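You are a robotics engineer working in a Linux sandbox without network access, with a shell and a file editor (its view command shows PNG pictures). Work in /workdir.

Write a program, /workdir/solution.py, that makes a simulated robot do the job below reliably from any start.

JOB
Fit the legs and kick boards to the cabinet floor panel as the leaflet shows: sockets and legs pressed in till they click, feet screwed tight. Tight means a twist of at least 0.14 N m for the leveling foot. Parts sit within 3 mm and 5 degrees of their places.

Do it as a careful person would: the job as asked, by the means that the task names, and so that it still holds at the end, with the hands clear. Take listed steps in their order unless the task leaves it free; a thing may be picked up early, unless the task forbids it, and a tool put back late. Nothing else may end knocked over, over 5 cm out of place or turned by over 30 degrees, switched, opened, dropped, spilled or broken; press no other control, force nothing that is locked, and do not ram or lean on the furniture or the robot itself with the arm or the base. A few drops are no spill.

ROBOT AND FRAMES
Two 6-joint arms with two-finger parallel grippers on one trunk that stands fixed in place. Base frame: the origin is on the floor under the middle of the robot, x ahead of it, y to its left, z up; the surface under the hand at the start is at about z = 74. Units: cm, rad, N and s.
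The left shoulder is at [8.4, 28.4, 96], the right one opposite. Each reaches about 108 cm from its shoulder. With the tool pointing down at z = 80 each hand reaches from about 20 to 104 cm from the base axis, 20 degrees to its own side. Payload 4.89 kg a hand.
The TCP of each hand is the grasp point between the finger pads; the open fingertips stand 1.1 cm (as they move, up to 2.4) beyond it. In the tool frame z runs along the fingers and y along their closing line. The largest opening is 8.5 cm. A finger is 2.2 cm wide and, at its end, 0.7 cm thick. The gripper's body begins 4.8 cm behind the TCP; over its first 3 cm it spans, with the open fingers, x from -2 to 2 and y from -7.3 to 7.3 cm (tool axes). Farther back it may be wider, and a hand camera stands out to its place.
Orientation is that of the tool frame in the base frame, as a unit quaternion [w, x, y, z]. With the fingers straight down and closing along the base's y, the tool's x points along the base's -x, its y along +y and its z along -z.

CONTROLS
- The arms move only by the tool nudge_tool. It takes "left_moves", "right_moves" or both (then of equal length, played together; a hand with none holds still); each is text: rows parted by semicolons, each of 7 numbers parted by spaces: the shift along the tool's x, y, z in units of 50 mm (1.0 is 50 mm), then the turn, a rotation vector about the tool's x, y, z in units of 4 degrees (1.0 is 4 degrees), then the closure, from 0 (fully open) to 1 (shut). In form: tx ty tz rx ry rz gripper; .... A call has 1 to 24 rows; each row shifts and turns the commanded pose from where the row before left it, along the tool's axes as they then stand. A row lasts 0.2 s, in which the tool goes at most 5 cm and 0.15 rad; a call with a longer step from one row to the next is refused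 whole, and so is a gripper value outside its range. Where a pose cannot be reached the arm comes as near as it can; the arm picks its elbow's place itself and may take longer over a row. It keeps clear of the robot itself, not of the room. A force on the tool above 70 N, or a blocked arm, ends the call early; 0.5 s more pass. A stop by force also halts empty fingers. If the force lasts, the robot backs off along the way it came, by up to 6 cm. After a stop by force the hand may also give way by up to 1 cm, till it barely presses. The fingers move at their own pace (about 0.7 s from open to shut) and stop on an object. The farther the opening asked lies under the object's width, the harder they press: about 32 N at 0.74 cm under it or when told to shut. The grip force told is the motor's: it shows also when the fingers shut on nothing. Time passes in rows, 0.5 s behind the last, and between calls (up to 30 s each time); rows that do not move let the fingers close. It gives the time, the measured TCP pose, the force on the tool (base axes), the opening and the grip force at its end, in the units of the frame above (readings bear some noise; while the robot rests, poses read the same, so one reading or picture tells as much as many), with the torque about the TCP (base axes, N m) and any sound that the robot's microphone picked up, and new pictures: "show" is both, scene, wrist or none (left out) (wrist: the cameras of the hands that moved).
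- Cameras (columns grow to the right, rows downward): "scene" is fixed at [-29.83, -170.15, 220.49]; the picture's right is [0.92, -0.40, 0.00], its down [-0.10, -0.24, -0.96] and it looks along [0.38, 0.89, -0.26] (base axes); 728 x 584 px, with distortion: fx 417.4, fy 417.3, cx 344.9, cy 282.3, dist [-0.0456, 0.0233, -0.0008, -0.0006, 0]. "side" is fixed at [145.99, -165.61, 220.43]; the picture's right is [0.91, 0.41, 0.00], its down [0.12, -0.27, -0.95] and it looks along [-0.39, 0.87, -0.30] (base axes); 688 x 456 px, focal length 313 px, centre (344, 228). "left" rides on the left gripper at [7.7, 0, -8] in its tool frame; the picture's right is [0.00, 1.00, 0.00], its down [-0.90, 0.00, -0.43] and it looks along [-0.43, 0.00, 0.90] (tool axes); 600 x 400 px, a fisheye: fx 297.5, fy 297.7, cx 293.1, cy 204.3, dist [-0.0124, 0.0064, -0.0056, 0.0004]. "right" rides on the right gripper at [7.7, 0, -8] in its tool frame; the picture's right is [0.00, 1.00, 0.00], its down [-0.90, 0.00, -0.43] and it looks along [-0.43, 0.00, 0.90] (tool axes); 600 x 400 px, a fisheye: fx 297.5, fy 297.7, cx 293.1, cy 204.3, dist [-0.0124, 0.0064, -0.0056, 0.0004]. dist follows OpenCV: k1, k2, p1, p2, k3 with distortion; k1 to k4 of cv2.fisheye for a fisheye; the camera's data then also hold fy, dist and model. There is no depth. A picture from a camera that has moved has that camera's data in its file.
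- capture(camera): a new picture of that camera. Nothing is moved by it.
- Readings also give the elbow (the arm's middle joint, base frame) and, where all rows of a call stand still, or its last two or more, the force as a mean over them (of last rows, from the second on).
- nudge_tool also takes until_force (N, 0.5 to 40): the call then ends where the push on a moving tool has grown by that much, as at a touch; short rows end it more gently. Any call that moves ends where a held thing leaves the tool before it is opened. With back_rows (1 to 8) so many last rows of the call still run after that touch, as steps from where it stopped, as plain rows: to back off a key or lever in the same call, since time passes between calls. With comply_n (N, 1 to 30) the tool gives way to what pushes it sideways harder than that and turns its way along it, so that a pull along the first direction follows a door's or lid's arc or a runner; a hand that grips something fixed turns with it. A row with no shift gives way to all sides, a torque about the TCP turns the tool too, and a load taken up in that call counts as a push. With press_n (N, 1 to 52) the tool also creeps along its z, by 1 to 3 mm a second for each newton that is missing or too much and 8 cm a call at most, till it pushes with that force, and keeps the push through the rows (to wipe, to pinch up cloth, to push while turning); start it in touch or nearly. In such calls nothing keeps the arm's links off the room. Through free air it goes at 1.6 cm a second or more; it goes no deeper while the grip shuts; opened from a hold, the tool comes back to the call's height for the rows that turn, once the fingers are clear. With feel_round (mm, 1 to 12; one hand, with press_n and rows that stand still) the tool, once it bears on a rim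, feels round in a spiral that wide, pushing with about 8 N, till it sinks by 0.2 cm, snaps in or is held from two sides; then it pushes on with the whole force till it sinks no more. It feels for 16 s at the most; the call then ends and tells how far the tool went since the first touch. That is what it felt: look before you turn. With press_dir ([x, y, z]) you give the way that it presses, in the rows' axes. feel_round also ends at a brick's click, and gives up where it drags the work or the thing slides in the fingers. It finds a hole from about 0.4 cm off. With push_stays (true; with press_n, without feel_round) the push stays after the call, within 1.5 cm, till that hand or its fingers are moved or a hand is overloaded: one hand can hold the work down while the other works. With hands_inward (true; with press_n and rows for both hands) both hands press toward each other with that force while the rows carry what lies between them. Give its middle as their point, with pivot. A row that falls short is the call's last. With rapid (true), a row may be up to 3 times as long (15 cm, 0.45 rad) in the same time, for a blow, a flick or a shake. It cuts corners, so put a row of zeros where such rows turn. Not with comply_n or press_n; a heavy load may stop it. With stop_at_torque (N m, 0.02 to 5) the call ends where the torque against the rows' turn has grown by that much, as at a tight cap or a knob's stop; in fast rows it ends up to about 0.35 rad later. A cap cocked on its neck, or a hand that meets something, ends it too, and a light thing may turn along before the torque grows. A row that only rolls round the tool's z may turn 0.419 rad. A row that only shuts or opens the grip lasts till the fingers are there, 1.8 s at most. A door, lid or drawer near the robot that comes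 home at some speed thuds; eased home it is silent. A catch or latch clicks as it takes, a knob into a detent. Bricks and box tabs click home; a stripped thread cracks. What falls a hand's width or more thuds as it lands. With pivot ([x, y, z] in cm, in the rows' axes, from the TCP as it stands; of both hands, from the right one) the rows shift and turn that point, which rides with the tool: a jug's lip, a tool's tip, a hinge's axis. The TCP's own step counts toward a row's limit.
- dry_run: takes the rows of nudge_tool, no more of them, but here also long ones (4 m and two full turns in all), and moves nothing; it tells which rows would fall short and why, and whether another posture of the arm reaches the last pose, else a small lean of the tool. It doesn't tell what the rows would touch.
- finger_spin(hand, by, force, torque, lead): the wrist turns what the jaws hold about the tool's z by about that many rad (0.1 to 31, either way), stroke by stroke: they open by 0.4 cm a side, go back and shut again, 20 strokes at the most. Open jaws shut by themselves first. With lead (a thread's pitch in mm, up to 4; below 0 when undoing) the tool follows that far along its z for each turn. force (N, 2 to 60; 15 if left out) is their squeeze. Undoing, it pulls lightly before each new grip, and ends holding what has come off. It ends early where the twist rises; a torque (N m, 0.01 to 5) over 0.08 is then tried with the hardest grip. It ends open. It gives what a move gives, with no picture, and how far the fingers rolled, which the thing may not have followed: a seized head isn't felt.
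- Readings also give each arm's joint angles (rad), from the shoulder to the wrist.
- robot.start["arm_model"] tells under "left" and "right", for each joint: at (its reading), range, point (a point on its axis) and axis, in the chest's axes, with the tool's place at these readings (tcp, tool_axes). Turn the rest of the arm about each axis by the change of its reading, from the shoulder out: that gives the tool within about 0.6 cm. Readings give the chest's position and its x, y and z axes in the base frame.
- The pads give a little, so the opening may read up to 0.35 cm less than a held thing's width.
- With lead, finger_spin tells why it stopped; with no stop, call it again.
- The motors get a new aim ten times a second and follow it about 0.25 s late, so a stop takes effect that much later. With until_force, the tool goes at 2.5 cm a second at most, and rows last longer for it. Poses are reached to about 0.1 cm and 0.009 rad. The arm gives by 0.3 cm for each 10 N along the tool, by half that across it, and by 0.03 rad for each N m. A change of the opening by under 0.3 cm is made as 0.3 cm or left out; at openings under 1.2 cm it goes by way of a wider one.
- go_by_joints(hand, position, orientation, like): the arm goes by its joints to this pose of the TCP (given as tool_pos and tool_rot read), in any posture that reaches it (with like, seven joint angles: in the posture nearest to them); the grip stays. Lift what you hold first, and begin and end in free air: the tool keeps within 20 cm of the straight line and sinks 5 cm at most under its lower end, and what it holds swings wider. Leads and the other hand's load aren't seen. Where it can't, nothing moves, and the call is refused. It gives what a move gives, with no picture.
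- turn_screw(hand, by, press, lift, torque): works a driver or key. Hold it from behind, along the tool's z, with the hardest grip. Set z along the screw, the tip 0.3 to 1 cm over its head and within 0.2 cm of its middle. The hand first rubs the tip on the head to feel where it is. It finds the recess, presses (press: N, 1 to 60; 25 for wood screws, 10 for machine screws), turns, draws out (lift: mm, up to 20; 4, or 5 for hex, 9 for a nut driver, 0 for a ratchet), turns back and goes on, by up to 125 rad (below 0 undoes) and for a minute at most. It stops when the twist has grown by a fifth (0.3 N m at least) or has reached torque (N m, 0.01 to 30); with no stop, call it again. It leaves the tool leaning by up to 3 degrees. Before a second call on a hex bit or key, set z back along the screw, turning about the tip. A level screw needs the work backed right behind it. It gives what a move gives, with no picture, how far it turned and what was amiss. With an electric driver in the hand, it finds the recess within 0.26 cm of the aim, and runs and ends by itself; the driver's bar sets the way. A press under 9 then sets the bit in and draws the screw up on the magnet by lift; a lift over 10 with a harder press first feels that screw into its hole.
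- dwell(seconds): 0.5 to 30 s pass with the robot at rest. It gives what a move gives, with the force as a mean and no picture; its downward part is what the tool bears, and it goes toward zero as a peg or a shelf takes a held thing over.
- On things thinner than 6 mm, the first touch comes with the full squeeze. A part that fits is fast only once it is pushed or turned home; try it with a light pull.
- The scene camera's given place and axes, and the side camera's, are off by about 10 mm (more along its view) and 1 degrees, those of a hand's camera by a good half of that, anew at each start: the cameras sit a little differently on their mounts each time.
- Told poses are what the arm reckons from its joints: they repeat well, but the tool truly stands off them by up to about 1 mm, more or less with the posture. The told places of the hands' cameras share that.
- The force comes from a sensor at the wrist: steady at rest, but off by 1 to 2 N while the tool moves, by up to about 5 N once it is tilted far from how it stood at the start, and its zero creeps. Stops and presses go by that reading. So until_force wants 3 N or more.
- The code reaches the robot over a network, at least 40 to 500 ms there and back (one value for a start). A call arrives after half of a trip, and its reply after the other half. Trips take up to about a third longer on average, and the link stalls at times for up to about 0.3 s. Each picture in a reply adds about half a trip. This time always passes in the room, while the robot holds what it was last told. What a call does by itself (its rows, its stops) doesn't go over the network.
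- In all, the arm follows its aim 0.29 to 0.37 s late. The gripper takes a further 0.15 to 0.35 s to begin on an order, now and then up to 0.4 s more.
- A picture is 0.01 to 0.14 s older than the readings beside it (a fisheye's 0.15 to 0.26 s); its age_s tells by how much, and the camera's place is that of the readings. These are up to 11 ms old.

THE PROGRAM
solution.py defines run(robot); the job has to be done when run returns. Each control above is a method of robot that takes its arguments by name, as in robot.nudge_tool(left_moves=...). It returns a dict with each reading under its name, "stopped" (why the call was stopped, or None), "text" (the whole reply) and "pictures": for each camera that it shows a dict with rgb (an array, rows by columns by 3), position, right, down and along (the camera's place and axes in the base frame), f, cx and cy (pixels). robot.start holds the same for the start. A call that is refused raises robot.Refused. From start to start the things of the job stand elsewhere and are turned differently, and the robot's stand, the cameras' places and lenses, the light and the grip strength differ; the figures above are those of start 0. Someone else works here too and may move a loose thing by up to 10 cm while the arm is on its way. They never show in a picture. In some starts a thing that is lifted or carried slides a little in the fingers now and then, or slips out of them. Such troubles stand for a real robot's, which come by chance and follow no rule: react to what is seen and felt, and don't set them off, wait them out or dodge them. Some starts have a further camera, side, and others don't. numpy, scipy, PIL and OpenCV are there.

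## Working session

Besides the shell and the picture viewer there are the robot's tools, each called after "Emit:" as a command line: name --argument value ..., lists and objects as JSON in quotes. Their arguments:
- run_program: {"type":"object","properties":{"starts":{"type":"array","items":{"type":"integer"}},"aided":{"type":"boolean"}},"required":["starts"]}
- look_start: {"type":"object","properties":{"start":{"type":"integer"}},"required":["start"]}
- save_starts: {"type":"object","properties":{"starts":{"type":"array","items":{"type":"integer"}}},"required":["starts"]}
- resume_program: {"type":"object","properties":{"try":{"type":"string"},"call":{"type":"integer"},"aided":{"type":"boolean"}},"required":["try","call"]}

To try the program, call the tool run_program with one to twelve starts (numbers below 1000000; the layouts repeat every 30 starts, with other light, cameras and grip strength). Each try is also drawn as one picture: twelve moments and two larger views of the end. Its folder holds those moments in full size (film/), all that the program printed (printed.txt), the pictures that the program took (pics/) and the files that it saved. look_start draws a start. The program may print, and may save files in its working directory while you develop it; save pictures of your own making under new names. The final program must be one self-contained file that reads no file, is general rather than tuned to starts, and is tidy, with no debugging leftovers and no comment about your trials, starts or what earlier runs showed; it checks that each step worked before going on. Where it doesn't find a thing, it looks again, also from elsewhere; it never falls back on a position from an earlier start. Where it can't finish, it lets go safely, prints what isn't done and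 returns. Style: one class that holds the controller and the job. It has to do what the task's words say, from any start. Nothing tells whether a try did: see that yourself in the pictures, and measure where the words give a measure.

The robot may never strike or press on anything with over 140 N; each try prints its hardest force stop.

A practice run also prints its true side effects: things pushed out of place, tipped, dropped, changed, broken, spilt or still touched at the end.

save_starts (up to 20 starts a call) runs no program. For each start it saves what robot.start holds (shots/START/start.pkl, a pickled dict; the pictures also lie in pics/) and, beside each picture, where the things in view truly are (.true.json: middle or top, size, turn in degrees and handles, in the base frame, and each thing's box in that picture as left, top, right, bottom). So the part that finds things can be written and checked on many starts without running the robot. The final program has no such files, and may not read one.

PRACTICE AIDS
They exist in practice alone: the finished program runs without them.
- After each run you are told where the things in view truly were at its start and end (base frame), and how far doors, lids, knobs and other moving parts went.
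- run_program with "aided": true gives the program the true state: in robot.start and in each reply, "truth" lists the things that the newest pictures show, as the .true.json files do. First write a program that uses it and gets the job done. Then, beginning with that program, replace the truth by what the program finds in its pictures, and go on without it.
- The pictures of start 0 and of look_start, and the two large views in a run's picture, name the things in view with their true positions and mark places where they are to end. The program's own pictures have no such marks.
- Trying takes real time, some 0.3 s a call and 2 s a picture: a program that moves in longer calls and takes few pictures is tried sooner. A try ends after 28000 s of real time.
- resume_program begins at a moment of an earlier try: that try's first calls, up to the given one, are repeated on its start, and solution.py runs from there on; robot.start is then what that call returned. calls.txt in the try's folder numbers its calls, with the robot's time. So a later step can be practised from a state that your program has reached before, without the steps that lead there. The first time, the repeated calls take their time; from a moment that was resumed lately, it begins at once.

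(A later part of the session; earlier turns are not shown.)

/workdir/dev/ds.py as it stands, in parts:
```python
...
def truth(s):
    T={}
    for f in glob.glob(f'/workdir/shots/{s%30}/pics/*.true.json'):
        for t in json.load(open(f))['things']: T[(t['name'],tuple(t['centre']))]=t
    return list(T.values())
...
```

```bash
cd /workdir && mkdir -p dev/keep && cp -r dev/job dev/keep/v1
grep -v -E '^\[.*\]       ' runs/014_start22/log.txt | cut -c1-200 | sed -n 5,150p
```

```text
[  36   90.1    50] survey left panel:0.83 rack:0.43 leaflet:0.75 tray:0.77
[  36   90.1    50] ===== socket [ 8.5 -9.5]
[  36   90.1    50] plan right socket [67.7  13.73 77.12] tilt 0.1 az -114.9 cost 0.1 final True open 6.1 lean 0->0 cam [ 7.44 -1.99 10.09] tcp [-0.    0.    2.09] goal [ 88.03 -18.18  76.56] (0.1s)
[  42  123.0    50] take [67.66 13.9  77.13] tilt 0.6 az -115.2 moved [0.17 0.61] score [0.75] gap 3.98 39.2 F [ 0.4 -0.1  0.3] | truth d [-0.04  0.1   0.03] yaw -87.0 tilt 0
[  45  128.9    50]   held d [-0.03  0.16 -0.01] [0.42 1.1  0.07] score 0.63 | truth d [0.01 0.25 0.06] yaw -107.0 tilt 1
[  45  128.9    50]   panel d [-0.09  0.23  0.01] [0.02 0.04 0.12] score 0.73 | truth d [-0.09  0.19 -0.01] yaw -90.0 tilt 0
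[  52  141.7    50]   sink 0.97 12 free r p [ 88.04 -18.07  79.28] F [-0.2 -1.1  6.5] T [-0.03  0.14  0.02] gap 3.98 
[  52  141.7    50] enter True -0.61 lined [-0.07  0.02  0.02] [ 0.02  0.01 -0.36]
[  53  146.3    50]   sound heard: snap
[  53  146.3    50]   sink 0.89 28 free r p [ 88.08 -18.05  78.68] F [-7.2 -5.6 27.8] T [0.07 0.38 0.01] gap 3.98 
[  53  146.3    50]   release at -0.01
[  55  150.9    50] secure True
[  55  150.9    50] ===== socket [8.5 9.5]
[  55  150.9    50] plan right socket [67.25 22.23 77.12] tilt 0.1 az -125.1 cost 0.2 final True open 6.1 lean 10->10 cam [ 9.14 -0.    8.62] tcp [ 0.17 -0.    2.07] goal [88.04  1.06 76.46] (0.0s)
[  60  162.2    50] take [67.2  22.38 77.12] tilt 0.2 az -124.5 moved [0.16 0.59] score [0.71] gap 4.06 38.1 F [ 0.5 -0.7 -0.7] | truth d [-0.1   0.08  0.02] yaw -87.0 tilt 0
[  65  170.5    50]   held d [-0.    0.06 -0.1 ] [-0.06  0.34  0.  ] score 0.58 | truth d [-0.1   0.16  0.07] yaw -97.0 tilt 0
[  65  170.5    51]   panel d [ 0.03 -0.01  0.07] [-0.01  0.11 -0.01] score 0.67 | truth d [-0.06  0.18  0.06] yaw -90.0 tilt 0
[  72  183.4    51]   sink 1.00 12 free r p [87.98  0.84 79.23] F [-0.5 -1.4  5.7] T [0.08 0.11 0.03] gap 4.06 
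[  72  183.4    51] enter True -0.50 lined [-0.02  0.01  0.05] [ 0.17  0.31 -0.13]
[  73  188.3    51]   sound heard: snap
[  73  188.3    51]   sink 1.00 28 free r p [88.02  0.82 78.61] F [-11.2  -6.9  27.5] T [ 0.08  0.38 -0.02] gap 4.06 
[  73  188.3    51]   release at 0.08
[  75  193.3    51] secure True
[  75  193.3    51] ===== socket [-8.5 -9.5]
[  75  193.3    51] plan right socket [77.69 14.25 77.13] tilt 0.1 az -111.1 cost 0.2 final True open 6.1 lean 10->10 cam [ 8.83 -2.37  8.62] tcp [ 0.17 -0.04  2.07] goal [ 70.99 -17.88  76.6 ] (0.1s)
[  80  203.3    51] take [77.65 14.45 77.13] tilt 0.4 az -111.0 moved [0.2  0.27] score [0.72] gap 4.06 38.1 F [ 1.  -0.4 -0.9] | truth d [0.05 0.05 0.03] yaw -87.0 tilt 0
[  83  208.9    51]   held d [ 0.    0.15 -0.01] [ 0.35  0.49 -0.03] score 0.65 | truth d [-0.01  0.12  0.08] yaw -111.0 tilt 1
[  83  208.9    51]   panel d [ 0.02  0.02 -0.08] [0.02 0.02 0.06] score 0.75 | truth d [-0.04  0.2  -0.02] yaw -90.0 tilt 0
[  90  221.7    51]   sink 0.96 12 free r p [ 71.03 -17.97  79.26] F [-4.6 -1.8  6.7] T [0.17 0.24 0.04] gap 4.06 
[  90  221.7    51] enter True -0.58 lined [ 0.05 -0.01  0.01] [-0.03  0.48 -0.06]
[  91  226.3    51]   sound heard: snap
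[  91  226.3    51]   sink 0.92 28 free r p [ 71.07 -17.98  78.61] F [-14.1  -4.8  31.4] T [-0.01  0.38 -0.05] gap 4.06 
[  91  226.3    51]   release at -0.03
[  93  231.1    51] secure True
[  93  231.1    51] ===== socket [-8.5  9.5]
[  93  231.1    51] plan left socket [87.68 14.76 77.13] tilt 0.1 az -91.5 cost 0.1 final True open 6.1 lean 0->0 cam [-3.85 -6.67 10.09] tcp [0.   0.   2.09] goal [71.09  1.13 76.43] (0.1s)
[  99  246.7    51] take [87.67 14.82 77.14] tilt 0.8 az -91.4 moved [0.06 0.77] score [0.71] gap 4.1 38.4 F [ 0.3 -0.3  0.5] | truth d [-0.03 -0.08  0.04] yaw -87.0 tilt 0
[ 102  251.9    52]   held d [ 0.07  0.08 -0.06] [-0.32  1.19 -0.  ] score 0.61 | truth d [-0.09  0.06  0.07] yaw -101.0 tilt 1
[ 102  251.9    52]   panel d [ 0.08 -0.16  0.06] [-0.01 -0.02 -0.15] score 0.71 | truth d [0.03 0.04 0.03] yaw -90.0 tilt 0
[ 109  264.7    52]   sink 0.99 12 free l p [71.15  1.04 79.12] F [-2.   4.1  8.6] T [ 0.16  0.21 -0.01] gap 4.1 
[ 109  264.7    52] enter True -0.51 lined [-0.06  0.02  0.04] [ 0.19 -0.09  0.11]
[ 110  269.6    52]   sound heard: snap
[ 110  269.6    52]   sink 0.99 28 free l p [71.16  0.97 78.47] F [-9.2  8.1 33.1] T [ 0.21  0.27 -0.05] gap 4.1 
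[ 110  269.6    52]   release at 0.04
[ 112  274.1    52] secure True
[ 112  274.1    52] ===== leg [8.5 9.5]
[ 112  274.1    52] plan right leg [ 81.81 -29.45  79.42] tilt 0.2 az -86.6 cost 0.2 final True open 5.2 lean 10->10 cam [ 2.34 -8.75  9.42] tcp [ 0.02 -0.08  2.88] goal [88.19  0.92 80.49] (0.2s)
[ 118  288.8    52] take [ 81.83 -29.45  79.45] tilt 0.3 az -86.9 moved [0.04 0.51] score [0.71] gap 3.16 38.4 F [ 0.7 -1.  -0.6] | truth d [-0.07  0.05 -0.05] yaw -88.0 tilt 0
[ 121  294.4    52]   held d [-0.03  0.09 -0.06] [ 0.31 -0.43 -0.02] score 0.66 | truth d [-0.09  0.18  0.05] yaw -76.0 tilt 0
[ 121  294.4    52]   panel d [-0.03  0.08  0.  ] [0.01 0.05 0.14] score 0.69 | truth d [0.01 0.13 0.04] yaw -90.0 tilt 0
[ 125  302.8    52]   sink 0.94 5 free r p [88.13  0.9  84.65] F [ 0.5 -0.9 -1. ] T [0.16 0.08 0.03] gap 3.16 
[ 125  302.8    52] enter True -0.68 lined [-0.01 -0.01 -0.01] [-0.12 -0.1   0.13]
[ 126  308.5    52]   sound heard: snap
[ 126  308.5    52]   sink 1.62 28 stop r p [88.22  0.93 83.38] F [-2.4 -0.8 -1.8] T [ 0.08  0.01 -0.03] gap 3.16 in row 24 (right hand): force; 's line, as far along as the to
[ 126  308.5    52]   release at 0.05
[ 128  313.3    52] secure True
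[ 128  313.3    52] ===== leg [ 8.5 -9.5]
[ 128  313.3    55] plan right leg [ 75.62 -29.72  79.45] tilt 179.9 az 70.6 cost 12.6 final False open 5.2 lean 45->45 cam [ -1.05  -0.   -11.44] tcp [-0.84  0.   -0.34] goal [79.61 -8.46 77.42] (2.7
[ 132  325.2    57] inspect leg [ 75.64 -29.68  79.53] tilt 0.1 az -14.5 0.71 moved [  0.09 179.85] | truth d [-0.06  0.12  0.13] yaw -88.0 tilt 0
[ 132  325.2    57] plan right leg [ 75.64 -29.68  79.53] tilt 0.1 az -14.5 cost 0.1 final True open 5.2 lean 0->0 cam [-1.99 -7.44 10.89] tcp [-0.    0.    2.89] goal [ 88.08 -17.97  80.58] (0.0s)
[ 137  335.8    57] take [ 75.53 -29.73  79.55] tilt 0.2 az -15.1 moved [0.12 0.63] score [0.7] gap 3.12 38.3 F [0.5 0.  0. ] | truth d [-0.07  0.07  0.05] yaw -88.0 tilt 0
[ 140  340.9    57]   held d [-0.13  0.06  0.13] [ 0.05  0.39 -0.03] score 0.63 | truth d [-0.14  0.17  0.04] yaw -72.0 tilt 1
[ 140  340.9    57]   panel d [-0.06 -0.03 -0.02] [ 0.05 -0.02 -0.04] score 0.69 | truth d [-0.15  0.1   0.01] yaw -90.0 tilt 0
[ 147  353.1    57]   sink 0.95 5 free r p [ 88.07 -18.07  84.88] F [ 0.6 -0.2 -0.6] T [0.05 0.11 0.02] gap 3.12 
[ 147  353.1    57] enter True -0.64 lined [-0.01  0.04  0.  ] [-0.11 -0.05  0.07]
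[ 149  360.1    57]   sound heard: snap
[ 149  360.1    57]   sink 1.66 28 free r p [ 88.06 -18.06  83.43] F [-3.9 -1.7 21.6] T [0.11 0.47 0.04] gap 3.12 
[ 149  360.1    57]   release at -0.09
[ 151  364.9    57] secure True
[ 151  364.9    57] ===== leg [-8.5  9.5]
[ 151  364.9    59] plan right leg [ 69.42 -29.98  79.47] tilt 180.0 az 50.6 cost 12.6 final False open 5.2 lean 45->45 cam [ -1.02   0.27 -11.44] tcp [-0.81  0.22 -0.34] goal [79.56 -4.49 77.38] (1.7
[ 155  377.1    61] inspect leg [ 69.43 -29.87  79.56] tilt 0.6 az -0.2 0.7 moved [  0.14 179.45] | truth d [-0.07  0.23  0.16] yaw -88.0 tilt 0
[ 155  377.1    61] plan right leg [ 69.43 -29.87  79.56] tilt 0.6 az -0.2 cost 0.1 final True open 5.2 lean 1->0 cam [-3.85 -6.67 10.89] tcp [0.   0.   2.89] goal [71.08  1.05 80.47] (0.0s)
[ 160  387.5    61] take [ 69.37 -29.98  79.56] tilt 0.3 az -0.1 moved [0.12 0.83] score [0.69] gap 3.16 38.9 F [ 0.5 -0.7  0. ] | truth d [-0.13  0.12  0.16] yaw -88.0 tilt 0
[ 163  393.3    61]   held d [ 0.01 -0.   -0.03] [-0.07 -0.59 -0.03] score 0.60 | truth d [-0.14  0.01  0.18] yaw -58.0 tilt 1
[ 163  393.3    61]   panel d [0.05 0.04 0.04] [ 0.03 -0.04 -0.03] score 0.64 | truth d [-0.1   0.14  0.06] yaw -90.0 tilt 0
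[ 170  405.5    61]   sink 0.92 5 free r p [71.23  1.09 84.72] F [ 0.2 -0.9 -0.1] T [0.14 0.05 0.02] gap 3.16 
[ 170  405.5    61] enter True -0.76 lined [ 0.03 -0.07 -0.03] [ 0.16  0.22 -0.  ]
[ 172  412.1    61]   sound heard: snap
[ 172  412.1    61]   sink 1.54 28 free r p [71.21  1.08 83.58] F [-4.3 -3.6 23.7] T [-0.01  0.39  0.01] gap 3.16 
[ 172  412.1    61]   release at 0.10
[ 174  416.2    61] secure True
[ 174  416.2    61] ===== leg [-8.5 -9.5]
[ 174  416.2    62] plan right leg [ 63.21 -30.28  79.49] tilt 180.0 az -88.2 cost 12.5 final False open 5.2 lean 45->45 cam [  1.05  -0.   -11.44] tcp [ 0.84  0.   -0.34] goal [79.61 -4.45 77.42] (1.
[ 179  429.0    64] inspect leg [ 63.25 -30.14  79.54] tilt 0.4 az 21.8 0.73 moved [  0.15 179.74] | truth d [-0.05  0.16  0.14] yaw -88.0 tilt 0
[ 179  429.0    64] plan right leg [ 63.25 -30.14  79.54] tilt 0.4 az 21.8 cost 0.1 final True open 5.2 lean 0->0 cam [-5.44 -5.44 10.89] tcp [ 0.   -0.    2.89] goal [ 71.05 -17.9   80.58] (0.0s)
[ 184  439.4    64] take [ 63.16 -30.23  79.57] tilt 0.3 az 21.5 moved [0.13 0.74] score [0.67] gap 3.2 38.5 F [ 0.4 -0.6  0.5] | truth d [-0.04  0.07  0.07] yaw -88.0 tilt 0
[ 187  444.4    64]   held d [-0.01  0.08  0.04] [-0.13 -0.11 -0.02] score 0.63 | truth d [-0.08  0.12  0.07] yaw -80.0 tilt 1
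[ 187  444.4    65]   panel d [-0.01 -0.   -0.04] [ 0.05 -0.01 -0.03] score 0.69 | truth d [-0.12  0.14  0.02] yaw -90.0 tilt 0
[ 194  456.6    65]   sink 0.90 5 free r p [ 71.02 -17.99  84.79] F [ 0.6 -0.5 -0.4] T [0.09 0.1  0.01] gap 3.2 
[ 194  456.6    65] enter True -0.64 lined [-0.11 -0.02 -0.05] [ 0.13 -0.06 -0.  ]
[ 196  463.3    65]   sound heard: snap
[ 196  463.3    65]   sink 1.66 28 free r p [ 71.07 -17.97  83.46] F [-5.5 -2.3 23.2] T [ 0.09  0.42 -0.01] gap 3.2 
[ 196  463.3    65]   release at 0.03
[ 198  468.3    65] secure True
[ 198  468.3    65] ===== front board [-12.3    1.33]
[ 198  468.3    65] plan right front board [ 75.55 -41.43  79.29] tilt 0.1 az 2.3 cost 0.3 final True open 3.2 lean 0->0 cam [-8.36 -0.   11.39] tcp [-0.66  0.    3.39] goal [67.29 -7.05 79.9 ] (0.0s)
[ 203  478.7    65] take [ 75.54 -41.39  79.28] tilt 0.3 az 2.2 moved [0.04 0.31] score [0.76] gap 1.21 39.0 F [ 0.2 -2.  -0.1] | truth d [-0.06  0.03 -0.03] yaw 2.0 tilt 1
[ 207  486.4    65]   held d [ 0.03  0.07 -0.06] [0.45 0.23 0.4 ] score 0.58 | truth d [-0.05  0.03  0.  ] yaw -90.0 tilt 0
[ 207  486.4    65]   panel d [ 0.13 -0.   -0.06] [0.03 0.05 0.07] score 0.64 | truth d [ 0.01  0.13 -0.05] yaw -90.0 tilt 0
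[ 214  498.8    65]   sink 0.97 3 free r p [67.32 -6.52 88.51] F [-0.3 -0.5 -1.4] T [ 0.    0.16 -0.13] gap 1.21 
[ 214  498.8    65] enter True -0.70 lined [-0.04  0.01  0.02] [ 0.31 -0.1  -0.04]
[ 215  503.9    65]   sink 4.67 5 free r p [67.4  -6.52 83.7 ] F [-2.6  0.3 -0.7] T [ 0.04  0.21 -0.31] gap 1.21 
[ 216  505.9    65]   sink 0.46 5 stop r p [67.37 -6.52 83.37] F [-0.8 -0.2  0.2] T [ 0.1   0.17 -0.26] gap 1.21 in row 7 (right hand): force; 's line, as far along as the too
[ 217  507.4    65]   sink 0.13 5 stop r p [67.39 -6.52 83.36] F [ 0.3 -0.1  0.8] T [ 0.03  0.15 -0.02] gap 1.21 in row 5 (right hand): force; 's line, as far along as the too
[ 217  507.4    65]   release at 0.12
[ 219  511.3    65] secure True
[ 219  511.3    65] ===== side board [  1.36 -13.3 ]
[ 219  511.3    65] plan right side board [ 76.23 -50.21  79.33] tilt 0.1 az 2.4 cost 0.3 final True open 3.2 lean 0->0 cam [-11.06   0.    11.39] tcp [-3.36  0.    3.39] goal [ 81.02 -21.76  79.88] (
[ 224  522.1    66] take [ 76.23 -50.08  79.35] tilt 0.6 az 2.3 moved [0.13 0.44] score [0.77] gap 1.21 38.6 F [-0.1 -0.9  1. ] | truth d [0.03 0.04 0.07] yaw 2.0 tilt 0
[ 227  527.5    66]   held d [0.07 0.06 0.04] [-0.03  0.96  0.23] score 0.62 | truth d [-0.04  0.07  0.05] yaw 0.0 tilt 1
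[ 227  527.5    66]   panel d [-0.06  0.07 -0.03] [-0.01  0.04  0.07] score 0.58 | truth d [-0.05  0.21 -0.08] yaw -90.0 tilt 0
[ 234  539.7    66]   sink 0.94 3 free r p [ 77.62 -21.77  86.65] F [ 0.9 -1.3 -1.7] T [ 0.09  0.18 -0.07] gap 1.21 
[ 234  539.7    66] enter True -0.68 lined [-0.01 -0.08 -0.01] [ 0.04  0.28 -0.21]
[ 235  543.0    66]   sink 2.78 5 stop r p [ 77.59 -21.77  84.11] F [ 0.1 -0.9 -1.5] T [ 0.07  0.14 -0.01] gap 1.21 in row 13 (right hand): force; 's line, as far along as the to
[ 236  544.5    66]   sink 0.87 5 stop r p [ 77.59 -21.79  83.98] F [ 0.6 -0.4 -2.1] T [0.08 0.18 0.01] gap 1.21 in row 5 (right hand): force; 's line, as far along as the too
[ 237  546.8    66]   sink 0.75 5 stop r p [ 77.61 -21.8   83.59] F [ 0.3  0.1 -1.6] T [0.   0.2  0.01] gap 1.21 in row 8 (right hand): force; 's line, as far along as the too
[ 237  546.8    66]   release at 0.35
[ 239  550.5    66] secure False
[ 241  552.9    67]   panel d [-0.06 -0.14 -0.02] [ 0.    0.04 -0.12] score 0.59 | truth d [-0.12  0.07 -0.1 ] yaw -90.0 tilt 0
[ 241  552.9    67]   part side board 0.09459308983396397 [0.56 0.55 0.5  0.43 0.37 0.42 0.36] [0.05 0.04 0.09] tilt 0.2 az 0.2
[ 242  556.2    67]   row err [0.04 0.36] r p [ 79.56 -21.78  89.43] F [ 0.5 -0.4 -0.7] T [0.08 0.1  0.03] gap 8.5 
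[ 243  557.8    67]   row err [0.08 0.31] r p [ 79.59 -21.77  89.46] F [ 0.9 -0.2 -0.1] T [0.06 0.16 0.01] gap 0.0 
[ 244  561.2    67]   row STOP err [0.37 0.28] r p [ 79.59 -21.8   86.38] F [ 0.9 -0.3  0.7] T [0.08 0.15 0.02] gap 0.0 in row 14 (right hand): force; 's line, as far along as the to
[ 245  563.5    67]   sink 0.37 12 stop r p [ 79.58 -21.8   86.38] F [ 0.  -0.3  1.5] T [0.1  0.12 0.02] gap 0.0 in row 9 (right hand): force; 's line, as far along as the too
[ 246  566.4    67]   sink 0.37 20 stop r p [ 79.59 -21.8   86.38] F [0.4 0.  3.5] T [0.06 0.11 0.01] gap 0.0 in row 12 (right hand): force; 's line, as far along as the to
[ 247  568.1    67]   row err [0.05 0.11] r p [ 79.64 -21.8   91.36] F [ 0.9 -0.1 -0.4] T [0.04 0.15 0.01] gap 0.0 
[ 248  570.2    67]   row err [0.03 0.13] r p [ 75.38 -21.69 102.48] F [ 1.2 -1.2 -1.5] T [0.2  0.1  0.07] gap 8.5 
[ 249  570.2    68]   part side board 0.11720966603856198 [0.57 0.55 0.48 0.45 0.42 0.41 0.37] [0.06 0.06 0.12] tilt 0.4 az 0.3
[ 249  570.2    68] ===== connector [-12.3 -13.3]
[ 249  570.2    68] plan right connector [ 97.58 -32.43  76.1 ] tilt 90.0 az 9.7 cost 6.0 final True open 5.1 lean 30->60 cam [ -4.2    0.6  -13.92] tcp [-1.12  0.6  -3.25] goal [ 67.23 -21.76  83.85]
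[ 255  584.3    71] inspect connector [ 97.63 -32.44  76.18] tilt 91.5 az 10.2 0.68 moved [0.1  2.66] | truth d [0.01 0.16 0.1 ] yaw -80.0 tilt 90
[ 255  584.3    71] plan right connector [ 97.63 -32.44  76.18] tilt 91.5 az 10.2 cost 5.9 final True open 5.1 lean 29->60 cam [ -4.2    0.6  -13.92] tcp [-1.12  0.6  -3.25] goal [ 67.23 -21.76  83.85
[ 260  596.9    72] take [ 97.59 -32.35  76.13] tilt 91.2 az 10.1 moved [0.12 1.31] score [0.62] gap 3.04 39.0 F [ 1.1 -1.4 -1.8] | truth d [-0.13  0.05  0.04] yaw -80.0 tilt 90
[ 263  604.5    72]   held d [0.04 0.14 0.06] [ 0.55 -0.88  1.06] score 0.60 | truth d [ 0.11 -0.01 -0.02] yaw -180.0 tilt 179
[ 263  604.5    72]   panel d [0.07 0.09 0.06] [0.04 0.   0.29] score 0.59 | truth d [-0.05  0.15 -0.04] yaw -90.0 tilt 0
[ 263  604.5    72]   boards offset [ 0.08 -0.04 -0.  ]
[ 270  616.9    72]   sink 0.93 4 free r p [ 67.84 -23.02  90.6 ] F [ 1.8  2.4 -0.5] T [-0.13  0.14  0.27] gap 3.04 
[ 270  616.9    72] enter True -0.68 lined [-0.03  0.   -0.02] [-0.02 -0.12  0.04]
[ 271  620.4    72]   sink 2.88 5 free r p [ 67.84 -23.01  87.7 ] F [2.1 2.3 0. ] T [-0.2   0.16  0.28] gap 3.04 
[ 272  622.9    72]   sink 0.58 5 free r p [ 67.85 -22.91  87.03] F [ 2.2  1.6 -0.3] T [-0.1   0.16  0.32] gap 3.04 
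[ 272  622.9    72]   release at 3.91
[ 274  626.6    72] secure False
[ 276  631.5    73]   panel d [-0.03 -0.02 -0.05] [-0.02  0.03 -0.25] score 0.61 | truth d [-0.08  0.13 -0.09] yaw -90.0 tilt 0
[ 276  631.5    73]   part connector 0.39481934392675555 [0.58 0.58 0.55 0.33 0.31 0.35 0.24 0.21 0.24 0.21 0.19 0.2  0.2  0.36] [-0.02 -0.02  0.39] tilt 0.8 az -0.3
[ 277  635.1    73]   row err [0.03 0.41] r p [ 66.82 -21.99  89.88] F [0.3 0.7 0.8] T [-0.09  0.07  0.03] gap 8.5 
```

```bash
cd /workdir && grep -v -E '^\[.*\]       ' runs/014_start22/log.txt | cut -c1-170 | sed -n 151,232p
```

```text
[ 278  636.8    73]   row err [0.03 0.41] r p [ 66.82 -21.99  89.88] F [0.4 0.3 0.8] T [-0.02  0.08  0.02] gap 0.0 
[ 279  640.4    73]   row STOP err [0.36 0.38] r p [ 66.87 -21.98  86.53] F [ 0.1 -0.1  1.4] T [0.06 0.02 0.02] gap 0.0 in row 15 (right hand): force; 's line, as far alo
[ 280  642.5    73]   sink 0.35 12 stop r p [ 66.85 -21.98  86.53] F [0.6 0.5 1.4] T [-0.03  0.08  0.02] gap 0.0 in row 8 (right hand): force; 's line, as far along as th
[ 281  645.3    73]   sink 0.35 20 stop r p [ 67.01 -21.98  86.5 ] F [0.1 0.4 1.9] T [0.01 0.07 0.02] gap 0.0 in row 11 (right hand): force; 's line, as far along as the 
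[ 282  647.0    73]   row err [0.09 0.11] r p [ 66.95 -21.99  91.43] F [0.1 0.2 0. ] T [-0.01  0.06  0.01] gap 0.0 
[ 283  649.7    73]   row err [0.08 0.26] r p [ 66.07 -21.73  95.4 ] F [ 0.9 -1.3 -1.8] T [0.21 0.05 0.06] gap 8.5 
[ 284  649.7    74]   part connector 0.09172186827004225 [0.6  0.54 0.46 0.33 0.28 0.29 0.24 0.21 0.22 0.21 0.22 0.2  0.2  0.38] [ 0.05 -0.01  0.09] tilt 0.6 az -0.1
[ 284  649.7    74] ===== foot [ 8.5 -9.5]
[ 284  649.7    74] plan right foot [66.84 30.73 76.52] tilt 0.0 az 46.6 cost 1.5 final True open 6.8 lean 10->10 cam [-9.18  0.    8.81] tcp [-0.21  0.    2.27] goal [ 8
[ 289  662.2    74] take [66.77 30.9  76.51] tilt 0.5 az 46.9 moved [0.18 0.56] score [0.73] gap 4.8 38.9 F [ 1.2 -0.1 -0.6] | truth d [-0.03  0.1   0.01] yaw -87.0 tilt 
[ 292  669.0    75]   held d [-0.07  0.13  0.07] [ 0.29  0.01 -0.02] score 0.72 | truth d [ 0.05  0.2  -0.02] yaw -119.0 tilt 1
[ 292  669.0    75]   panel d [0.01 0.04 0.02] [0.02 0.   0.08] score 0.62 | truth d [-0.07  0.17 -0.07] yaw -90.0 tilt 0
[ 297  678.5    75]   sink 0.97 5 stop r p [ 88.03 -18.11  88.32] F [ 0.5 -0.4 -1.2] T [0.12 0.05 0.05] gap 4.8 in row 14 (right hand): force; 's line, as far along as th
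[ 297  678.5    75] enter True -0.57 lined [0.03 0.   0.02] [-0.11  0.42  0.03]
[ 298  679.9    75]   sink 0.60 4 stop r p [ 88.03 -18.11  88.31] F [ 0.3  0.5 -0.8] T [-0.07  0.01  0.05] gap 4.8 in row 4 (right hand): force; 's line, as far along as 
[ 300  686.2    75]   row err [0.3  0.28] r p [ 88.16 -18.03  88.1 ] F [-0.3 -3.3  5.3] T [-0.26  0.19  0.05] gap 4.8 
[ 301  687.9    75]   row err [0.3  0.28] r p [ 88.16 -18.03  88.1 ] F [0.2 0.2 0.4] T [-0.02  0.06  0.03] gap 6.04 
[ 302  689.2    75]   row err [0. 0.] r p [ 88.16 -18.03  88.1 ] F [0.4 0.2 0.2] T [-0.01  0.09  0.02] gap 6.04 
[ 304  699.5    75]   row err [0.34 0.52] r p [ 88.09 -17.82  87.83] F [0.4 0.5 0.3] T [-0.07  0.1   0.03] gap 6.04 
[ 305  701.5    75]   row err [0.21 0.39] r p [ 88.09 -17.94  87.91] F [-0.6 -4.1  2.2] T [-0.07  0.15  0.04] gap 4.8 
[ 307  711.7    75]   row err [0.14 0.64] r p [ 88.14 -17.93  87.57] F [-0.9 -1.8  5.7] T [-0.01  0.19  0.05] gap 4.8 
[ 308  713.4    75]   row err [0.14 0.61] r p [ 88.14 -17.94  87.57] F [0.6 0.6 0.5] T [-0.07  0.13  0.03] gap 6.01 
[ 309  714.6    75]   row err [0.33 0.11] r p [ 88.17 -17.82  87.26] F [0.5 0.2 0.9] T [-0.01  0.11  0.02] gap 6.01 
[ 311  724.9    75]   row err [0.24 0.38] r p [ 88.2  -17.8   87.04] F [0.5 1.  0.3] T [-0.13  0.11  0.05] gap 6.01 
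[ 312  727.0    75]   row err [0.18 0.47] r p [ 88.19 -17.9   87.09] F [ 0.5 -1.9  1.7] T [-0.12  0.26  0.04] gap 4.76 
[ 314  737.9    75]   row err [0.12 0.22] r p [ 88.12 -17.91  86.73] F [-2.2 -4.9  7.7] T [-0.01  0.17  0.06] gap 4.76 
[ 315  739.6    75]   row err [0.13 0.23] r p [ 88.12 -17.93  86.73] F [0.1 0.6 0.6] T [-0.08  0.05  0.04] gap 6.01 
[ 316  740.9    75]   row err [0.37 0.47] r p [ 88.15 -17.69  86.44] F [0.9 0.1 0.5] T [0.   0.18 0.02] gap 6.01 
[ 318  751.2    75]   row err [0.26 0.71] r p [ 88.37 -17.55  86.32] F [0.8 0.8 0.7] T [-0.11  0.15  0.04] gap 6.01 
[ 319  753.3    75]   row err [0.13 0.5 ] r p [ 88.4  -17.68  86.45] F [ 3.  -1.7  1.1] T [-0.06  0.19  0.04] gap 4.76 
[ 321  763.2    75]   row STOP err [ 0.35 48.47] r p [ 87.95 -17.8   86.16] F [1.7 1.9 0.1] T [ 0.04  0.15 -0.18] gap 4.76 in row 13 (right hand): the torque grew by the 
[ 322  764.4    75]   row err [0.12 0.88] r p [ 87.96 -17.81  86.15] F [ 0.  -0.4  3. ] T [-0.01  0.09  0.28] gap 4.76 
[ 323  765.7    75]   row err [0.12 1.72] r p [ 87.97 -17.81  86.14] F [ 0.  -1.2  2. ] T [0.04 0.11 0.76] gap 4.76 
[ 324  766.8    75]   row err [0.03 0.26] r p [ 87.97 -17.82  86.04] F [0.9 0.1 0.5] T [0.   0.17 0.01] gap 6.01 
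[ 326  770.1    75] screwed True
[ 326  770.1    75] secure True
[ 326  770.1    75] ===== foot [8.5 9.5]
[ 326  770.1    76] plan left foot [77.25 22.76 76.52] tilt 0.0 az 59.1 cost 1.7 final True open 6.8 lean 10->10 cam [0.   9.18 8.81] tcp [0.   0.21 2.27] goal [88.17  1.
[ 332  786.8    76] take [77.25 22.82 76.5 ] tilt 0.1 az 59.1 moved [0.06 0.14] score [0.69] gap 4.68 39.0 F [-0.9  0.  -0.1] | truth d [-0.05  0.02  0.  ] yaw -87.0 tilt
[ 335  791.9    76]   held d [-0.06  0.05  0.1 ] [ 0.34 -0.27 -0.02] score 0.63 | truth d [0.01 0.02 0.02] yaw -101.0 tilt 0
[ 335  791.9    77]   panel d [-0.07  0.04  0.06] [-0.04 -0.01 -0.59] score 0.59 | truth d [-0.04  0.02 -0.01] yaw -91.0 tilt 0
[ 342  804.0    77]   sink 0.95 5 stop l p [88.01  1.22 88.23] F [ 0.5 -0.3  0.5] T [-0.04  0.    0.02] gap 4.68 in row 14 (left hand): force; 's line, as far along as th
[ 342  804.0    77] enter True -0.57 lined [ 0.04  0.02 -0.  ] [-0.29 -0.2  -0.13]
[ 343  805.0    77]   sink 0.60 4 stop l p [88.01  1.22 88.23] F [-0.3  0.   1.3] T [-0.04  0.    0.02] gap 4.68 in row 2 (left hand): force; 's line, as far along as the
[ 344  807.3    77]   row err [0.15 0.46] l p [88.17  1.29 88.21] F [-0.1  0.1  2.3] T [ 0.01  0.05 -0.01] gap 4.68 
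[ 345  808.6    77]   row err [0.06 0.46] l p [88.25  1.27 88.09] F [-0.1 -0.1 -0.5] T [-0.01 -0.01  0.  ] gap 6.08 
[ 346  809.9    77]   row err [0.01 0.  ] l p [88.17  1.3  88.2 ] F [ 0.1  0.  -0.6] T [-0.02  0.03  0.  ] gap 6.08 
[ 347  814.5    77]   row err [0.03 0.15] l p [88.02  0.87 88.2 ] F [-0.7  0.6  0.4] T [-0.09 -0.06  0.  ] gap 6.08 
[ 348  816.6    77]   row err [0.05 0.26] l p [88.01  0.9  88.21] F [-0.6  0.9  0.4] T [-0.11 -0.06 -0.03] gap 4.76 
[ 349  821.1    77]   row err [0.15 0.2 ] l p [88.16  1.32 88.07] F [ 3.9 -2.   2.4] T [-0.02  0.2   0.01] gap 4.76 
[ 350  823.0    77]   row err [0.15 0.2 ] l p [88.15  1.32 88.07] F [ 0.1 -0.3 -0.6] T [0.02 0.02 0.  ] gap 6.01 
[ 351  824.2    77]   row err [0.2 0. ] l p [88.25  1.31 87.89] F [-0.3 -0.1 -0.9] T [-0.02 -0.04  0.02] gap 6.01 
[ 352  828.9    77]   row err [0.26 0.39] l p [88.08  0.76 87.72] F [-0.2  0.7 -0.1] T [-0.09  0.   -0.01] gap 6.01 
[ 353  831.1    77]   row err [0.17 0.53] l p [88.07  0.83 87.8 ] F [-0.9  3.6  1.9] T [-0.07  0.04 -0.01] gap 4.76 
[ 354  836.6    77]   row err [0.12 0.32] l p [88.21  1.3  87.62] F [2.9 0.4 3.6] T [ 0.24 -0.08  0.06] gap 4.76 
[ 355  838.1    77]   row err [0.12 0.32] l p [88.21  1.3  87.62] F [-1.1 -0.7 -0.7] T [ 0.06 -0.16  0.03] gap 6.01 
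[ 356  839.4    77]   row err [0. 0.] l p [88.21  1.3  87.62] F [-1.  -0.8 -0.7] T [ 0.08 -0.14  0.04] gap 6.01 
[ 357  844.2    77]   row err [0.24 0.24] l p [88.03  0.77 87.4 ] F [-1.   0.4 -0.4] T [-0.05 -0.1  -0.03] gap 6.01 
[ 358  846.5    77]   row err [0.16 0.17] l p [88.02  0.82 87.46] F [-0.8 -0.1 -0.6] T [ 0.02 -0.14 -0.03] gap 4.76 
[ 359  852.8    77]   row err [0.1  0.19] l p [88.21  1.29 87.29] F [5.6 0.8 2.5] T [0.11 0.12 0.05] gap 4.76 
[ 360  854.5    77]   row err [0.1  0.19] l p [88.21  1.29 87.29] F [-0.4 -0.5 -0.5] T [ 0.04 -0.07  0.02] gap 6.01 
[ 361  855.7    77]   row err [0.01 0.  ] l p [88.21  1.3  87.29] F [-0.3 -0.6 -0.3] T [ 0.06 -0.06  0.02] gap 6.01 
[ 362  860.6    77]   row err [0.17 0.49] l p [88.    0.79 87.13] F [-0.5  0.3  0.2] T [-0.06 -0.03 -0.01] gap 6.01 
[ 363  862.9    77]   row err [0.15 0.34] l p [87.97  0.83 87.15] F [-0.1 -0.1  0.4] T [0.   0.04 0.03] gap 4.76 
[ 364  867.6    77]   row err [0.09 0.16] l p [88.24  1.3  86.97] F [ 1.9 -0.1  4.2] T [0.13 0.   0.05] gap 4.76 
[ 365  869.7    77]   row err [0.1  0.08] l p [88.24  1.29 86.97] F [-0.3 -1.2 -0.4] T [ 0.15 -0.04  0.01] gap 6.01 
[ 366  871.0    77]   row err [0.07 0.09] l p [88.25  1.29 86.9 ] F [-0.5 -0.8 -0.3] T [ 0.1  -0.07  0.01] gap 6.01 
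[ 367  876.0    77]   row err [0.18 0.08] l p [88.07  0.92 86.74] F [-0.9 -0.2  0.2] T [ 0.03 -0.08 -0.01] gap 6.01 
[ 368  878.3    77]   row err [0.15 0.08] l p [88.09  0.89 86.78] F [-0.9 -0.4  0.2] T [ 0.05 -0.06  0.  ] gap 4.76 
[ 369  883.2    77]   row err [0.13 0.21] l p [88.2   1.19 86.63] F [ 1.1 -0.8  4.8] T [0.14 0.   0.04] gap 4.76 
[ 370  885.3    77]   row err [0.13 0.18] l p [88.2   1.18 86.63] F [-0.5 -0.5  0.2] T [ 0.07 -0.07  0.03] gap 6.08 
[ 371  886.5    77]   row err [0.2  0.08] l p [88.22  1.19 86.43] F [-0.4 -0.4  0. ] T [ 0.05 -0.04  0.02] gap 6.08 
[ 372  891.6    77]   row err [0.23 0.21] l p [88.07  1.   86.22] F [-0.8  0.1 -0.4] T [-0.01 -0.09 -0.01] gap 6.08 
[ 373  893.7    77]   row err [0.17 0.29] l p [88.1   0.96 86.26] F [-0.6  0.2 -0.4] T [-0.06 -0.08 -0.02] gap 4.68 
[ 374  899.7    77]   row err [0.13 0.19] l p [88.19  1.16 86.1 ] F [-0.7  1.9  3.9] T [ 0.07 -0.07  0.04] gap 4.68 
[ 375  901.4    77]   row err [0.13 0.12] l p [88.19  1.16 86.1 ] F [-0.8 -1.  -0.7] T [ 0.11 -0.11  0.02] gap 6.04 
[ 376  902.7    77]   row err [0.22 0.08] l p [88.17  1.03 85.92] F [-0.2 -0.3 -0.3] T [ 0.02 -0.03  0.02] gap 6.04 
[ 377  907.8    77]   row err [0.17 0.2 ] l p [88.21  0.99 85.75] F [-0.6  0.2  0.4] T [-0.02 -0.05  0.  ] gap 6.04 
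[ 378  909.8    77]   row err [0.13 0.12] l p [88.2   1.   85.79] F [-1.6  3.8  0.7] T [-0.13 -0.04 -0.03] gap 4.76 
[ 379  915.1    77]   row err [0.14 0.1 ] l p [88.22  1.05 85.65] F [-1.   3.8  3.3] T [ 0.07 -0.01  0.05] gap 4.76 
[ 380  916.8    77]   row err [0.15 0.1 ] l p [88.21  1.05 85.66] F [-0.2 -0.3 -0.3] T [ 0.02 -0.03  0.02] gap 6.08 
[ 381  918.1    77]   row err [0.22 0.  ] l p [88.2   0.92 85.47] F [ 0.3  0.2 -0.2] T [-0.03  0.07 -0.01] gap 6.08 
```

```bash
cd /workdir && grep -E 'TROUBLE|plan |inspect|take|enter|secure|=====|part |release|screwed|survey|pop' runs/014_start0/log.txt | cut -c1-215 | sed -n 26,110p
```

```text
[ 106  290.2    57] secure True
[ 106  290.2    57] ===== leg [8.5 9.5]
[ 106  290.2    57] plan right leg [ 77.22 -31.6   79.46] tilt 0.0 az -104.3 cost 0.4 final True open 5.2 lean 10->10 cam [ 4.53 -7.84  9.42] tcp [ 0.04 -0.07  2.88] goal [90.   -0.52 80.53] (0.1s)
[ 108  293.5    57] take [ 77.22 -31.6   79.46] tilt 0.0 az -104.3 moved [0. 0.] score [0.31] gap 5.21 0.0 F [0.9 0.2 0. ] | truth d [0.02 0.1  0.06] yaw -92.0 tilt 0
[ 108  293.5    57] TROUBLE the leg is not where it was
[ 108  293.5    57] ===== leg [8.5 9.5]
[ 124  326.7   111] survey right panel:0.79 rack:0.36 leaflet:0.75 tray:0.82
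[ 124  326.7   112] plan left leg [ 63.33 -33.72  76.78] tilt 90.0 az 171.4 cost 4.8 final True open 5.2 lean 50->40 cam [-11.81   0.     4.49] tcp [-0.77  0.    3.31] goal [90.1  -0.5  80.57] (1.0s)
[ 130  374.4   113] inspect leg [ 63.41 -33.84  76.76] tilt 89.9 az 171.0 0.68 moved [0.15 0.38] | truth d [ 0.01 -0.04 -0.04] yaw -147.0 tilt 90
[ 130  374.4   113] plan left leg [ 63.41 -33.84  76.76] tilt 89.9 az 171.0 cost 4.7 final True open 5.2 lean 50->40 cam [-11.81  -0.     4.49] tcp [-0.77 -0.    3.31] goal [90.1  -0.5  80.57] (0.1s)
[ 135  387.4   113] take [ 63.37 -33.8   76.8 ] tilt 89.3 az 170.8 moved [0.07 0.71] score [0.73] gap 3.2 31.2 F [ 1.4  1.5 -2.3] | truth d [-0.03 -0.    0.  ] yaw -92.0 tilt 90
[ 146  411.3   114] enter True -0.75 lined [-0.04 -0.06  0.01] [ 0.42 -0.02  0.09]
[ 148  418.1   114]   release at -0.05
[ 150  423.3   114] secure True
[ 150  423.3   114] ===== leg [ 8.5 -9.5]
[ 150  423.3   114] plan left leg [ 70.4  -29.73  76.78] tilt 90.0 az 164.2 cost 5.0 final True open 5.2 lean 40->50 cam [-11.99   0.     2.41] tcp [-0.91  0.    3.17] goal [ 89.51 -19.57  80.53] (0.1s)
[ 155  435.7   115] inspect leg [ 70.34 -30.15  76.76] tilt 90.0 az -15.9 0.71 moved [  0.43 179.8 ] | truth d [ 0.04 -0.05 -0.04] yaw -106.0 tilt 90
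[ 155  435.7   118] plan right leg [ 70.34 -30.15  76.76] tilt 90.0 az -15.9 cost 8.7 final False open 5.2 lean 0->0 cam [-9.19 -0.   -7.2 ] tcp [-1.19 -0.    0.5 ] goal [ 81.2  -13.79  77.38] (3.1s)
[ 162  459.4   119] take [ 70.26 -30.    76.85] tilt 91.5 az -15.7 moved [0.19 1.55] score [0.69] gap 3.14 31.6 F [0.6 0.  0.6] | truth d [-0.04  0.    0.05] yaw -105.0 tilt 90
[ 171  479.2   119] plan right leg [ 81.2  -13.79  77.38] tilt 89.9 az -46.8 cost 5.3 final True open 5.2 lean 30->60 cam [-11.81   0.     0.33] tcp [-1.03  0.    3.  ] goal [ 89.51 -19.57  80.53] (0.2s)
[ 177  495.8   121] inspect leg [ 81.27 -13.96  77.34] tilt 90.0 az -47.4 0.72 moved [0.18 0.63] | truth d [-0.03  0.04 -0.06] yaw -138.0 tilt 90
[ 177  495.8   121] plan right leg [ 81.27 -13.96  77.34] tilt 90.0 az -47.4 cost 5.3 final True open 5.2 lean 30->60 cam [-11.81   0.     0.33] tcp [-1.03  0.    3.  ] goal [ 89.51 -19.57  80.53] (0.2s)
[ 182  509.1   121] take [ 81.24 -13.89  77.41] tilt 89.6 az -47.4 moved [0.1  0.44] score [0.82] gap 3.14 31.2 F [ 1.1  1.  -0.5] | truth d [-0.06  0.11  0.01] yaw -138.0 tilt 90
[ 191  528.8   122] enter True -0.71 lined [-0.   -0.03  0.04] [0.22 0.04 0.01]
[ 193  538.0   122]   release at -0.09
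[ 195  543.4   122] secure True
[ 195  543.4   122] ===== leg [-8.5  9.5]
[ 195  543.4   124] plan right leg [ 77.22 -31.61  79.46] tilt 179.9 az -4.1 cost 12.6 final False open 5.2 lean 45->45 cam [ 8.45  8.45 -0.55] tcp [ 0.6   0.6  -0.34] goal [81.34 -5.7  77.36] (2.4s)
[ 199  554.4   126] inspect leg [ 77.22 -31.57  79.43] tilt 0.0 az 128.8 0.73 moved [  0.06 179.96] | truth d [0.02 0.13 0.03] yaw -92.0 tilt 0
[ 199  554.4   126] plan right leg [ 77.22 -31.57  79.43] tilt 0.0 az 128.8 cost 0.1 final True open 5.2 lean 0->0 cam [-1.99  7.44 10.89] tcp [-0.   -0.    2.89] goal [72.98  0.03 80.47] (0.0s)
[ 204  567.3   126] take [ 77.19 -31.64  79.46] tilt 0.2 az 128.7 moved [0.08 0.24] score [0.52] gap 3.14 31.9 F [0.9 0.4 0.3] | truth d [-0.01 -0.04 -0.04] yaw -92.0 tilt 0
[ 213  586.3   127] enter True -0.71 lined [0.01 0.   0.02] [-0.04  0.47  0.  ]
[ 215  593.5   127]   release at -0.00
[ 217  598.5   127] secure True
[ 217  598.5   127] ===== leg [-8.5 -9.5]
[ 217  598.5   128] plan right leg [ 83.43 -31.8   79.48] tilt 179.9 az -20.8 cost 12.6 final False open 5.2 lean 45->45 cam [10.34 -5.97 -0.55] tcp [ 0.73 -0.42 -0.34] goal [ 67.79 -31.79  76.77] (1.4s)
[ 221  610.7   130] inspect leg [ 83.44 -31.78  79.4 ] tilt 0.1 az 117.3 0.68 moved [  0.08 179.94] | truth d [0.04 0.12 0.  ] yaw -92.0 tilt 0
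[ 221  610.7   130] plan right leg [ 83.44 -31.78  79.4 ] tilt 0.1 az 117.3 cost 0.1 final True open 5.2 lean 0->0 cam [-3.85  6.67 10.89] tcp [0.   0.   2.89] goal [ 72.46 -18.98  80.41] (0.0s)
[ 226  622.7   130] take [ 83.42 -31.82  79.43] tilt 0.2 az 116.6 moved [0.04 0.67] score [0.44] gap 3.17 31.6 F [0.9 0.  0.3] | truth d [-0.08  0.08 -0.07] yaw -91.0 tilt 0
[ 233  637.8   131] enter True -0.63 lined [-0.01  0.02  0.02] [-0.2  -0.13  0.07]
[ 235  645.2   131]   release at -0.02
[ 237  650.4   131] secure True
[ 237  650.4   131] ===== front board [-12.3    1.33]
[ 237  650.4   131] plan right front board [ 76.3  -43.26  79.3 ] tilt 0.1 az -1.9 cost 0.3 final True open 3.2 lean 0->0 cam [-8.36 -0.   11.39] tcp [-0.66 -0.    3.39] goal [69.02 -8.03 79.89] (0.0s)
[ 242  661.7   131] take [ 76.26 -43.26  79.3 ] tilt 0.5 az -2.0 moved [0.05 0.34] score [0.75] gap 1.19 31.8 F [1.1 0.2 0.4] | truth d [-0.05  0.06  0.01] yaw -2.0 tilt 0
[ 252  682.7   131] enter True -0.66 lined [-0.07  0.02  0.02] [-0.07  0.21 -0.12]
[ 255  692.4   131]   release at 0.06
[ 257  696.9   131] secure True
[ 257  696.9   131] ===== side board [  1.36 -13.3 ]
[ 257  696.9   131] plan right side board [ 76.31 -52.08  79.32] tilt 0.1 az -1.8 cost 0.3 final True open 3.2 lean 0->0 cam [-11.06  -0.    11.39] tcp [-3.36 -0.    3.39] goal [ 82.28 -23.02  79.92] (0.0s)
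[ 262  708.5   132] take [ 76.31 -52.07  79.39] tilt 0.2 az -2.0 moved [0.06 0.27] score [0.72] gap 1.19 31.9 F [0.5 0.2 0.2] | truth d [0.01 0.04 0.09] yaw -2.0 tilt 0
[ 271  727.8   132] enter True -0.65 lined [0.   0.03 0.04] [-0.1  -0.43  0.05]
[ 274  735.2   132]   release at 0.09
[ 276  740.2   132] secure True
[ 276  740.2   132] ===== connector [-12.3 -13.3]
[ 276  740.2   132] plan right connector [ 90.15 -31.2   79.29] tilt 0.1 az 176.9 cost 0.4 final True open 5.1 lean 0->0 cam [ 0.6 -7.7 11.9] tcp [0.6 0.  3.9] goal [ 68.53 -22.6   83.89] (0.0s)
[ 280  749.6   137] inspect connector [ 90.19 -31.23  79.24] tilt 0.1 az 176.2 0.61 moved [0.07 0.72] | truth d [-0.05  0.01 -0.06] yaw 87.0 tilt 0
[ 280  749.6   137] plan right connector [ 90.19 -31.23  79.24] tilt 0.1 az 176.2 cost 0.3 final True open 5.1 lean 0->0 cam [ 0.6  7.7 11.9] tcp [0.6 0.  3.9] goal [ 68.53 -22.6   83.89] (0.0s)
[ 285  764.6   137] take [ 90.18 -31.27  79.22] tilt 0.3 az 176.6 moved [0.05 0.51] score [0.63] gap 3.04 31.9 F [1.1 0.1 0.2] | truth d [-0.06 -0.04 -0.08] yaw 86.0 tilt 0
[ 296  789.1   138] enter True -0.72 lined [-0.03 -0.01  0.01] [-0.28 -0.12 -0.17]
[ 298  795.5   138]   release at 3.84
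[ 300  799.9   138] secure False
[ 302  804.2   139]   part connector 0.3722685072001042 [0.54 0.54 0.28 0.28 0.32 0.31 0.28 0.24 0.27 0.22 0.21 0.24 0.19 0.3 ] [-0.08  0.02  0.37] tilt 1.4 az -0.2
[ 310  824.1   139]   part connector -0.14089081130774161 [0.55 0.52 0.34 0.27 0.32 0.26 0.26 0.26 0.27 0.21 0.21 0.26 0.22 0.29] [ 0.09  0.05 -0.14] tilt 1.0 az 0.3
[ 310  824.1   139] ===== foot [ 8.5 -9.5]
[ 310  824.1   140] plan right foot [65.12 31.76 76.5 ] tilt 0.0 az 85.0 cost 1.3 final True open 6.8 lean 10->10 cam [-7.95  4.59  8.81] tcp [-0.18  0.1   2.27] goal [ 89.44 -19.54  84.87] (0.2s)
[ 315  838.3   140] take [65.   31.77 76.47] tilt 0.3 az 85.3 moved [0.12 0.45] score [0.71] gap 4.72 31.3 F [ 0.6  0.3 -0.3] | truth d [ 0.   -0.03 -0.03] yaw -91.0 tilt 1
[ 323  857.0   140] enter True -0.68 lined [ 0.03 -0.01  0.02] [-0.03  0.26 -0.  ]
[ 357  972.7   140] screwed True
[ 357  972.7   140] secure True
[ 357  972.7   140] ===== foot [8.5 9.5]
[ 357  972.7   141] plan right foot [74.99 23.11 76.53] tilt 0.0 az 116.0 cost 2.4 final True open 6.8 lean 20->20 cam [-9.08  5.24  7.38] tcp [-0.44  0.25  2.5 ] goal [90.05 -0.54 84.85] (0.6s)
[ 362  985.3   141] take [74.92 23.15 76.49] tilt 0.4 az 116.0 moved [0.09 0.35] score [0.74] gap 4.79 31.9 F [0.8 0.  0. ] | truth d [-0.08  0.05 -0.01] yaw -91.0 tilt 0
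[ 369 1000.6   142] enter True -0.65 lined [-0.    0.01  0.04] [ 0.05 -0.09 -0.08]
[ 416 1139.1   142] screwed True
[ 416 1139.1   142] secure True
[ 416 1139.1   142] ===== foot [-8.5 -9.5]
[ 416 1139.1   143] plan left foot [85.   22.97 76.52] tilt 0.1 az 29.8 cost 1.4 final True open 6.8 lean 10->10 cam [-4.59  7.95  8.81] tcp [-0.1   0.18  2.27] goal [ 72.43 -18.91  84.71] (0.4s)
[ 422 1156.5   143] take [84.99 22.97 76.51] tilt 0.2 az 29.8 moved [0.01 0.22] score [0.75] gap 4.75 31.5 F [ 0.2  0.2 -0.5] | truth d [-0.01 -0.03  0.01] yaw -91.0 tilt 0
[ 429 1172.4   143] enter True -0.59 lined [ 0.02  0.01 -0.02] [-0.39 -0.02 -0.14]
[ 501 1343.5   144] screwed True
[ 501 1343.5   144] secure True
[ 501 1343.5   144] ===== foot [-8.5  9.5]
[ 501 1343.5   144] plan left foot [75.09 31.63 76.54] tilt 0.0 az 91.0 cost 0.6 final True open 6.8 lean 0->0 cam [-7.44  1.99 10.29] tcp [ 0.   -0.    2.29] goal [73.02  0.05 84.81] (0.1s)
[ 506 1356.2   144] take [75.14 31.6  76.55] tilt 0.2 az 91.3 moved [0.06 0.34] score [0.7] gap 4.72 31.4 F [-0.3  0.5  2.6] | truth d [-0.06  0.1   0.05] yaw -92.0 tilt 0
```

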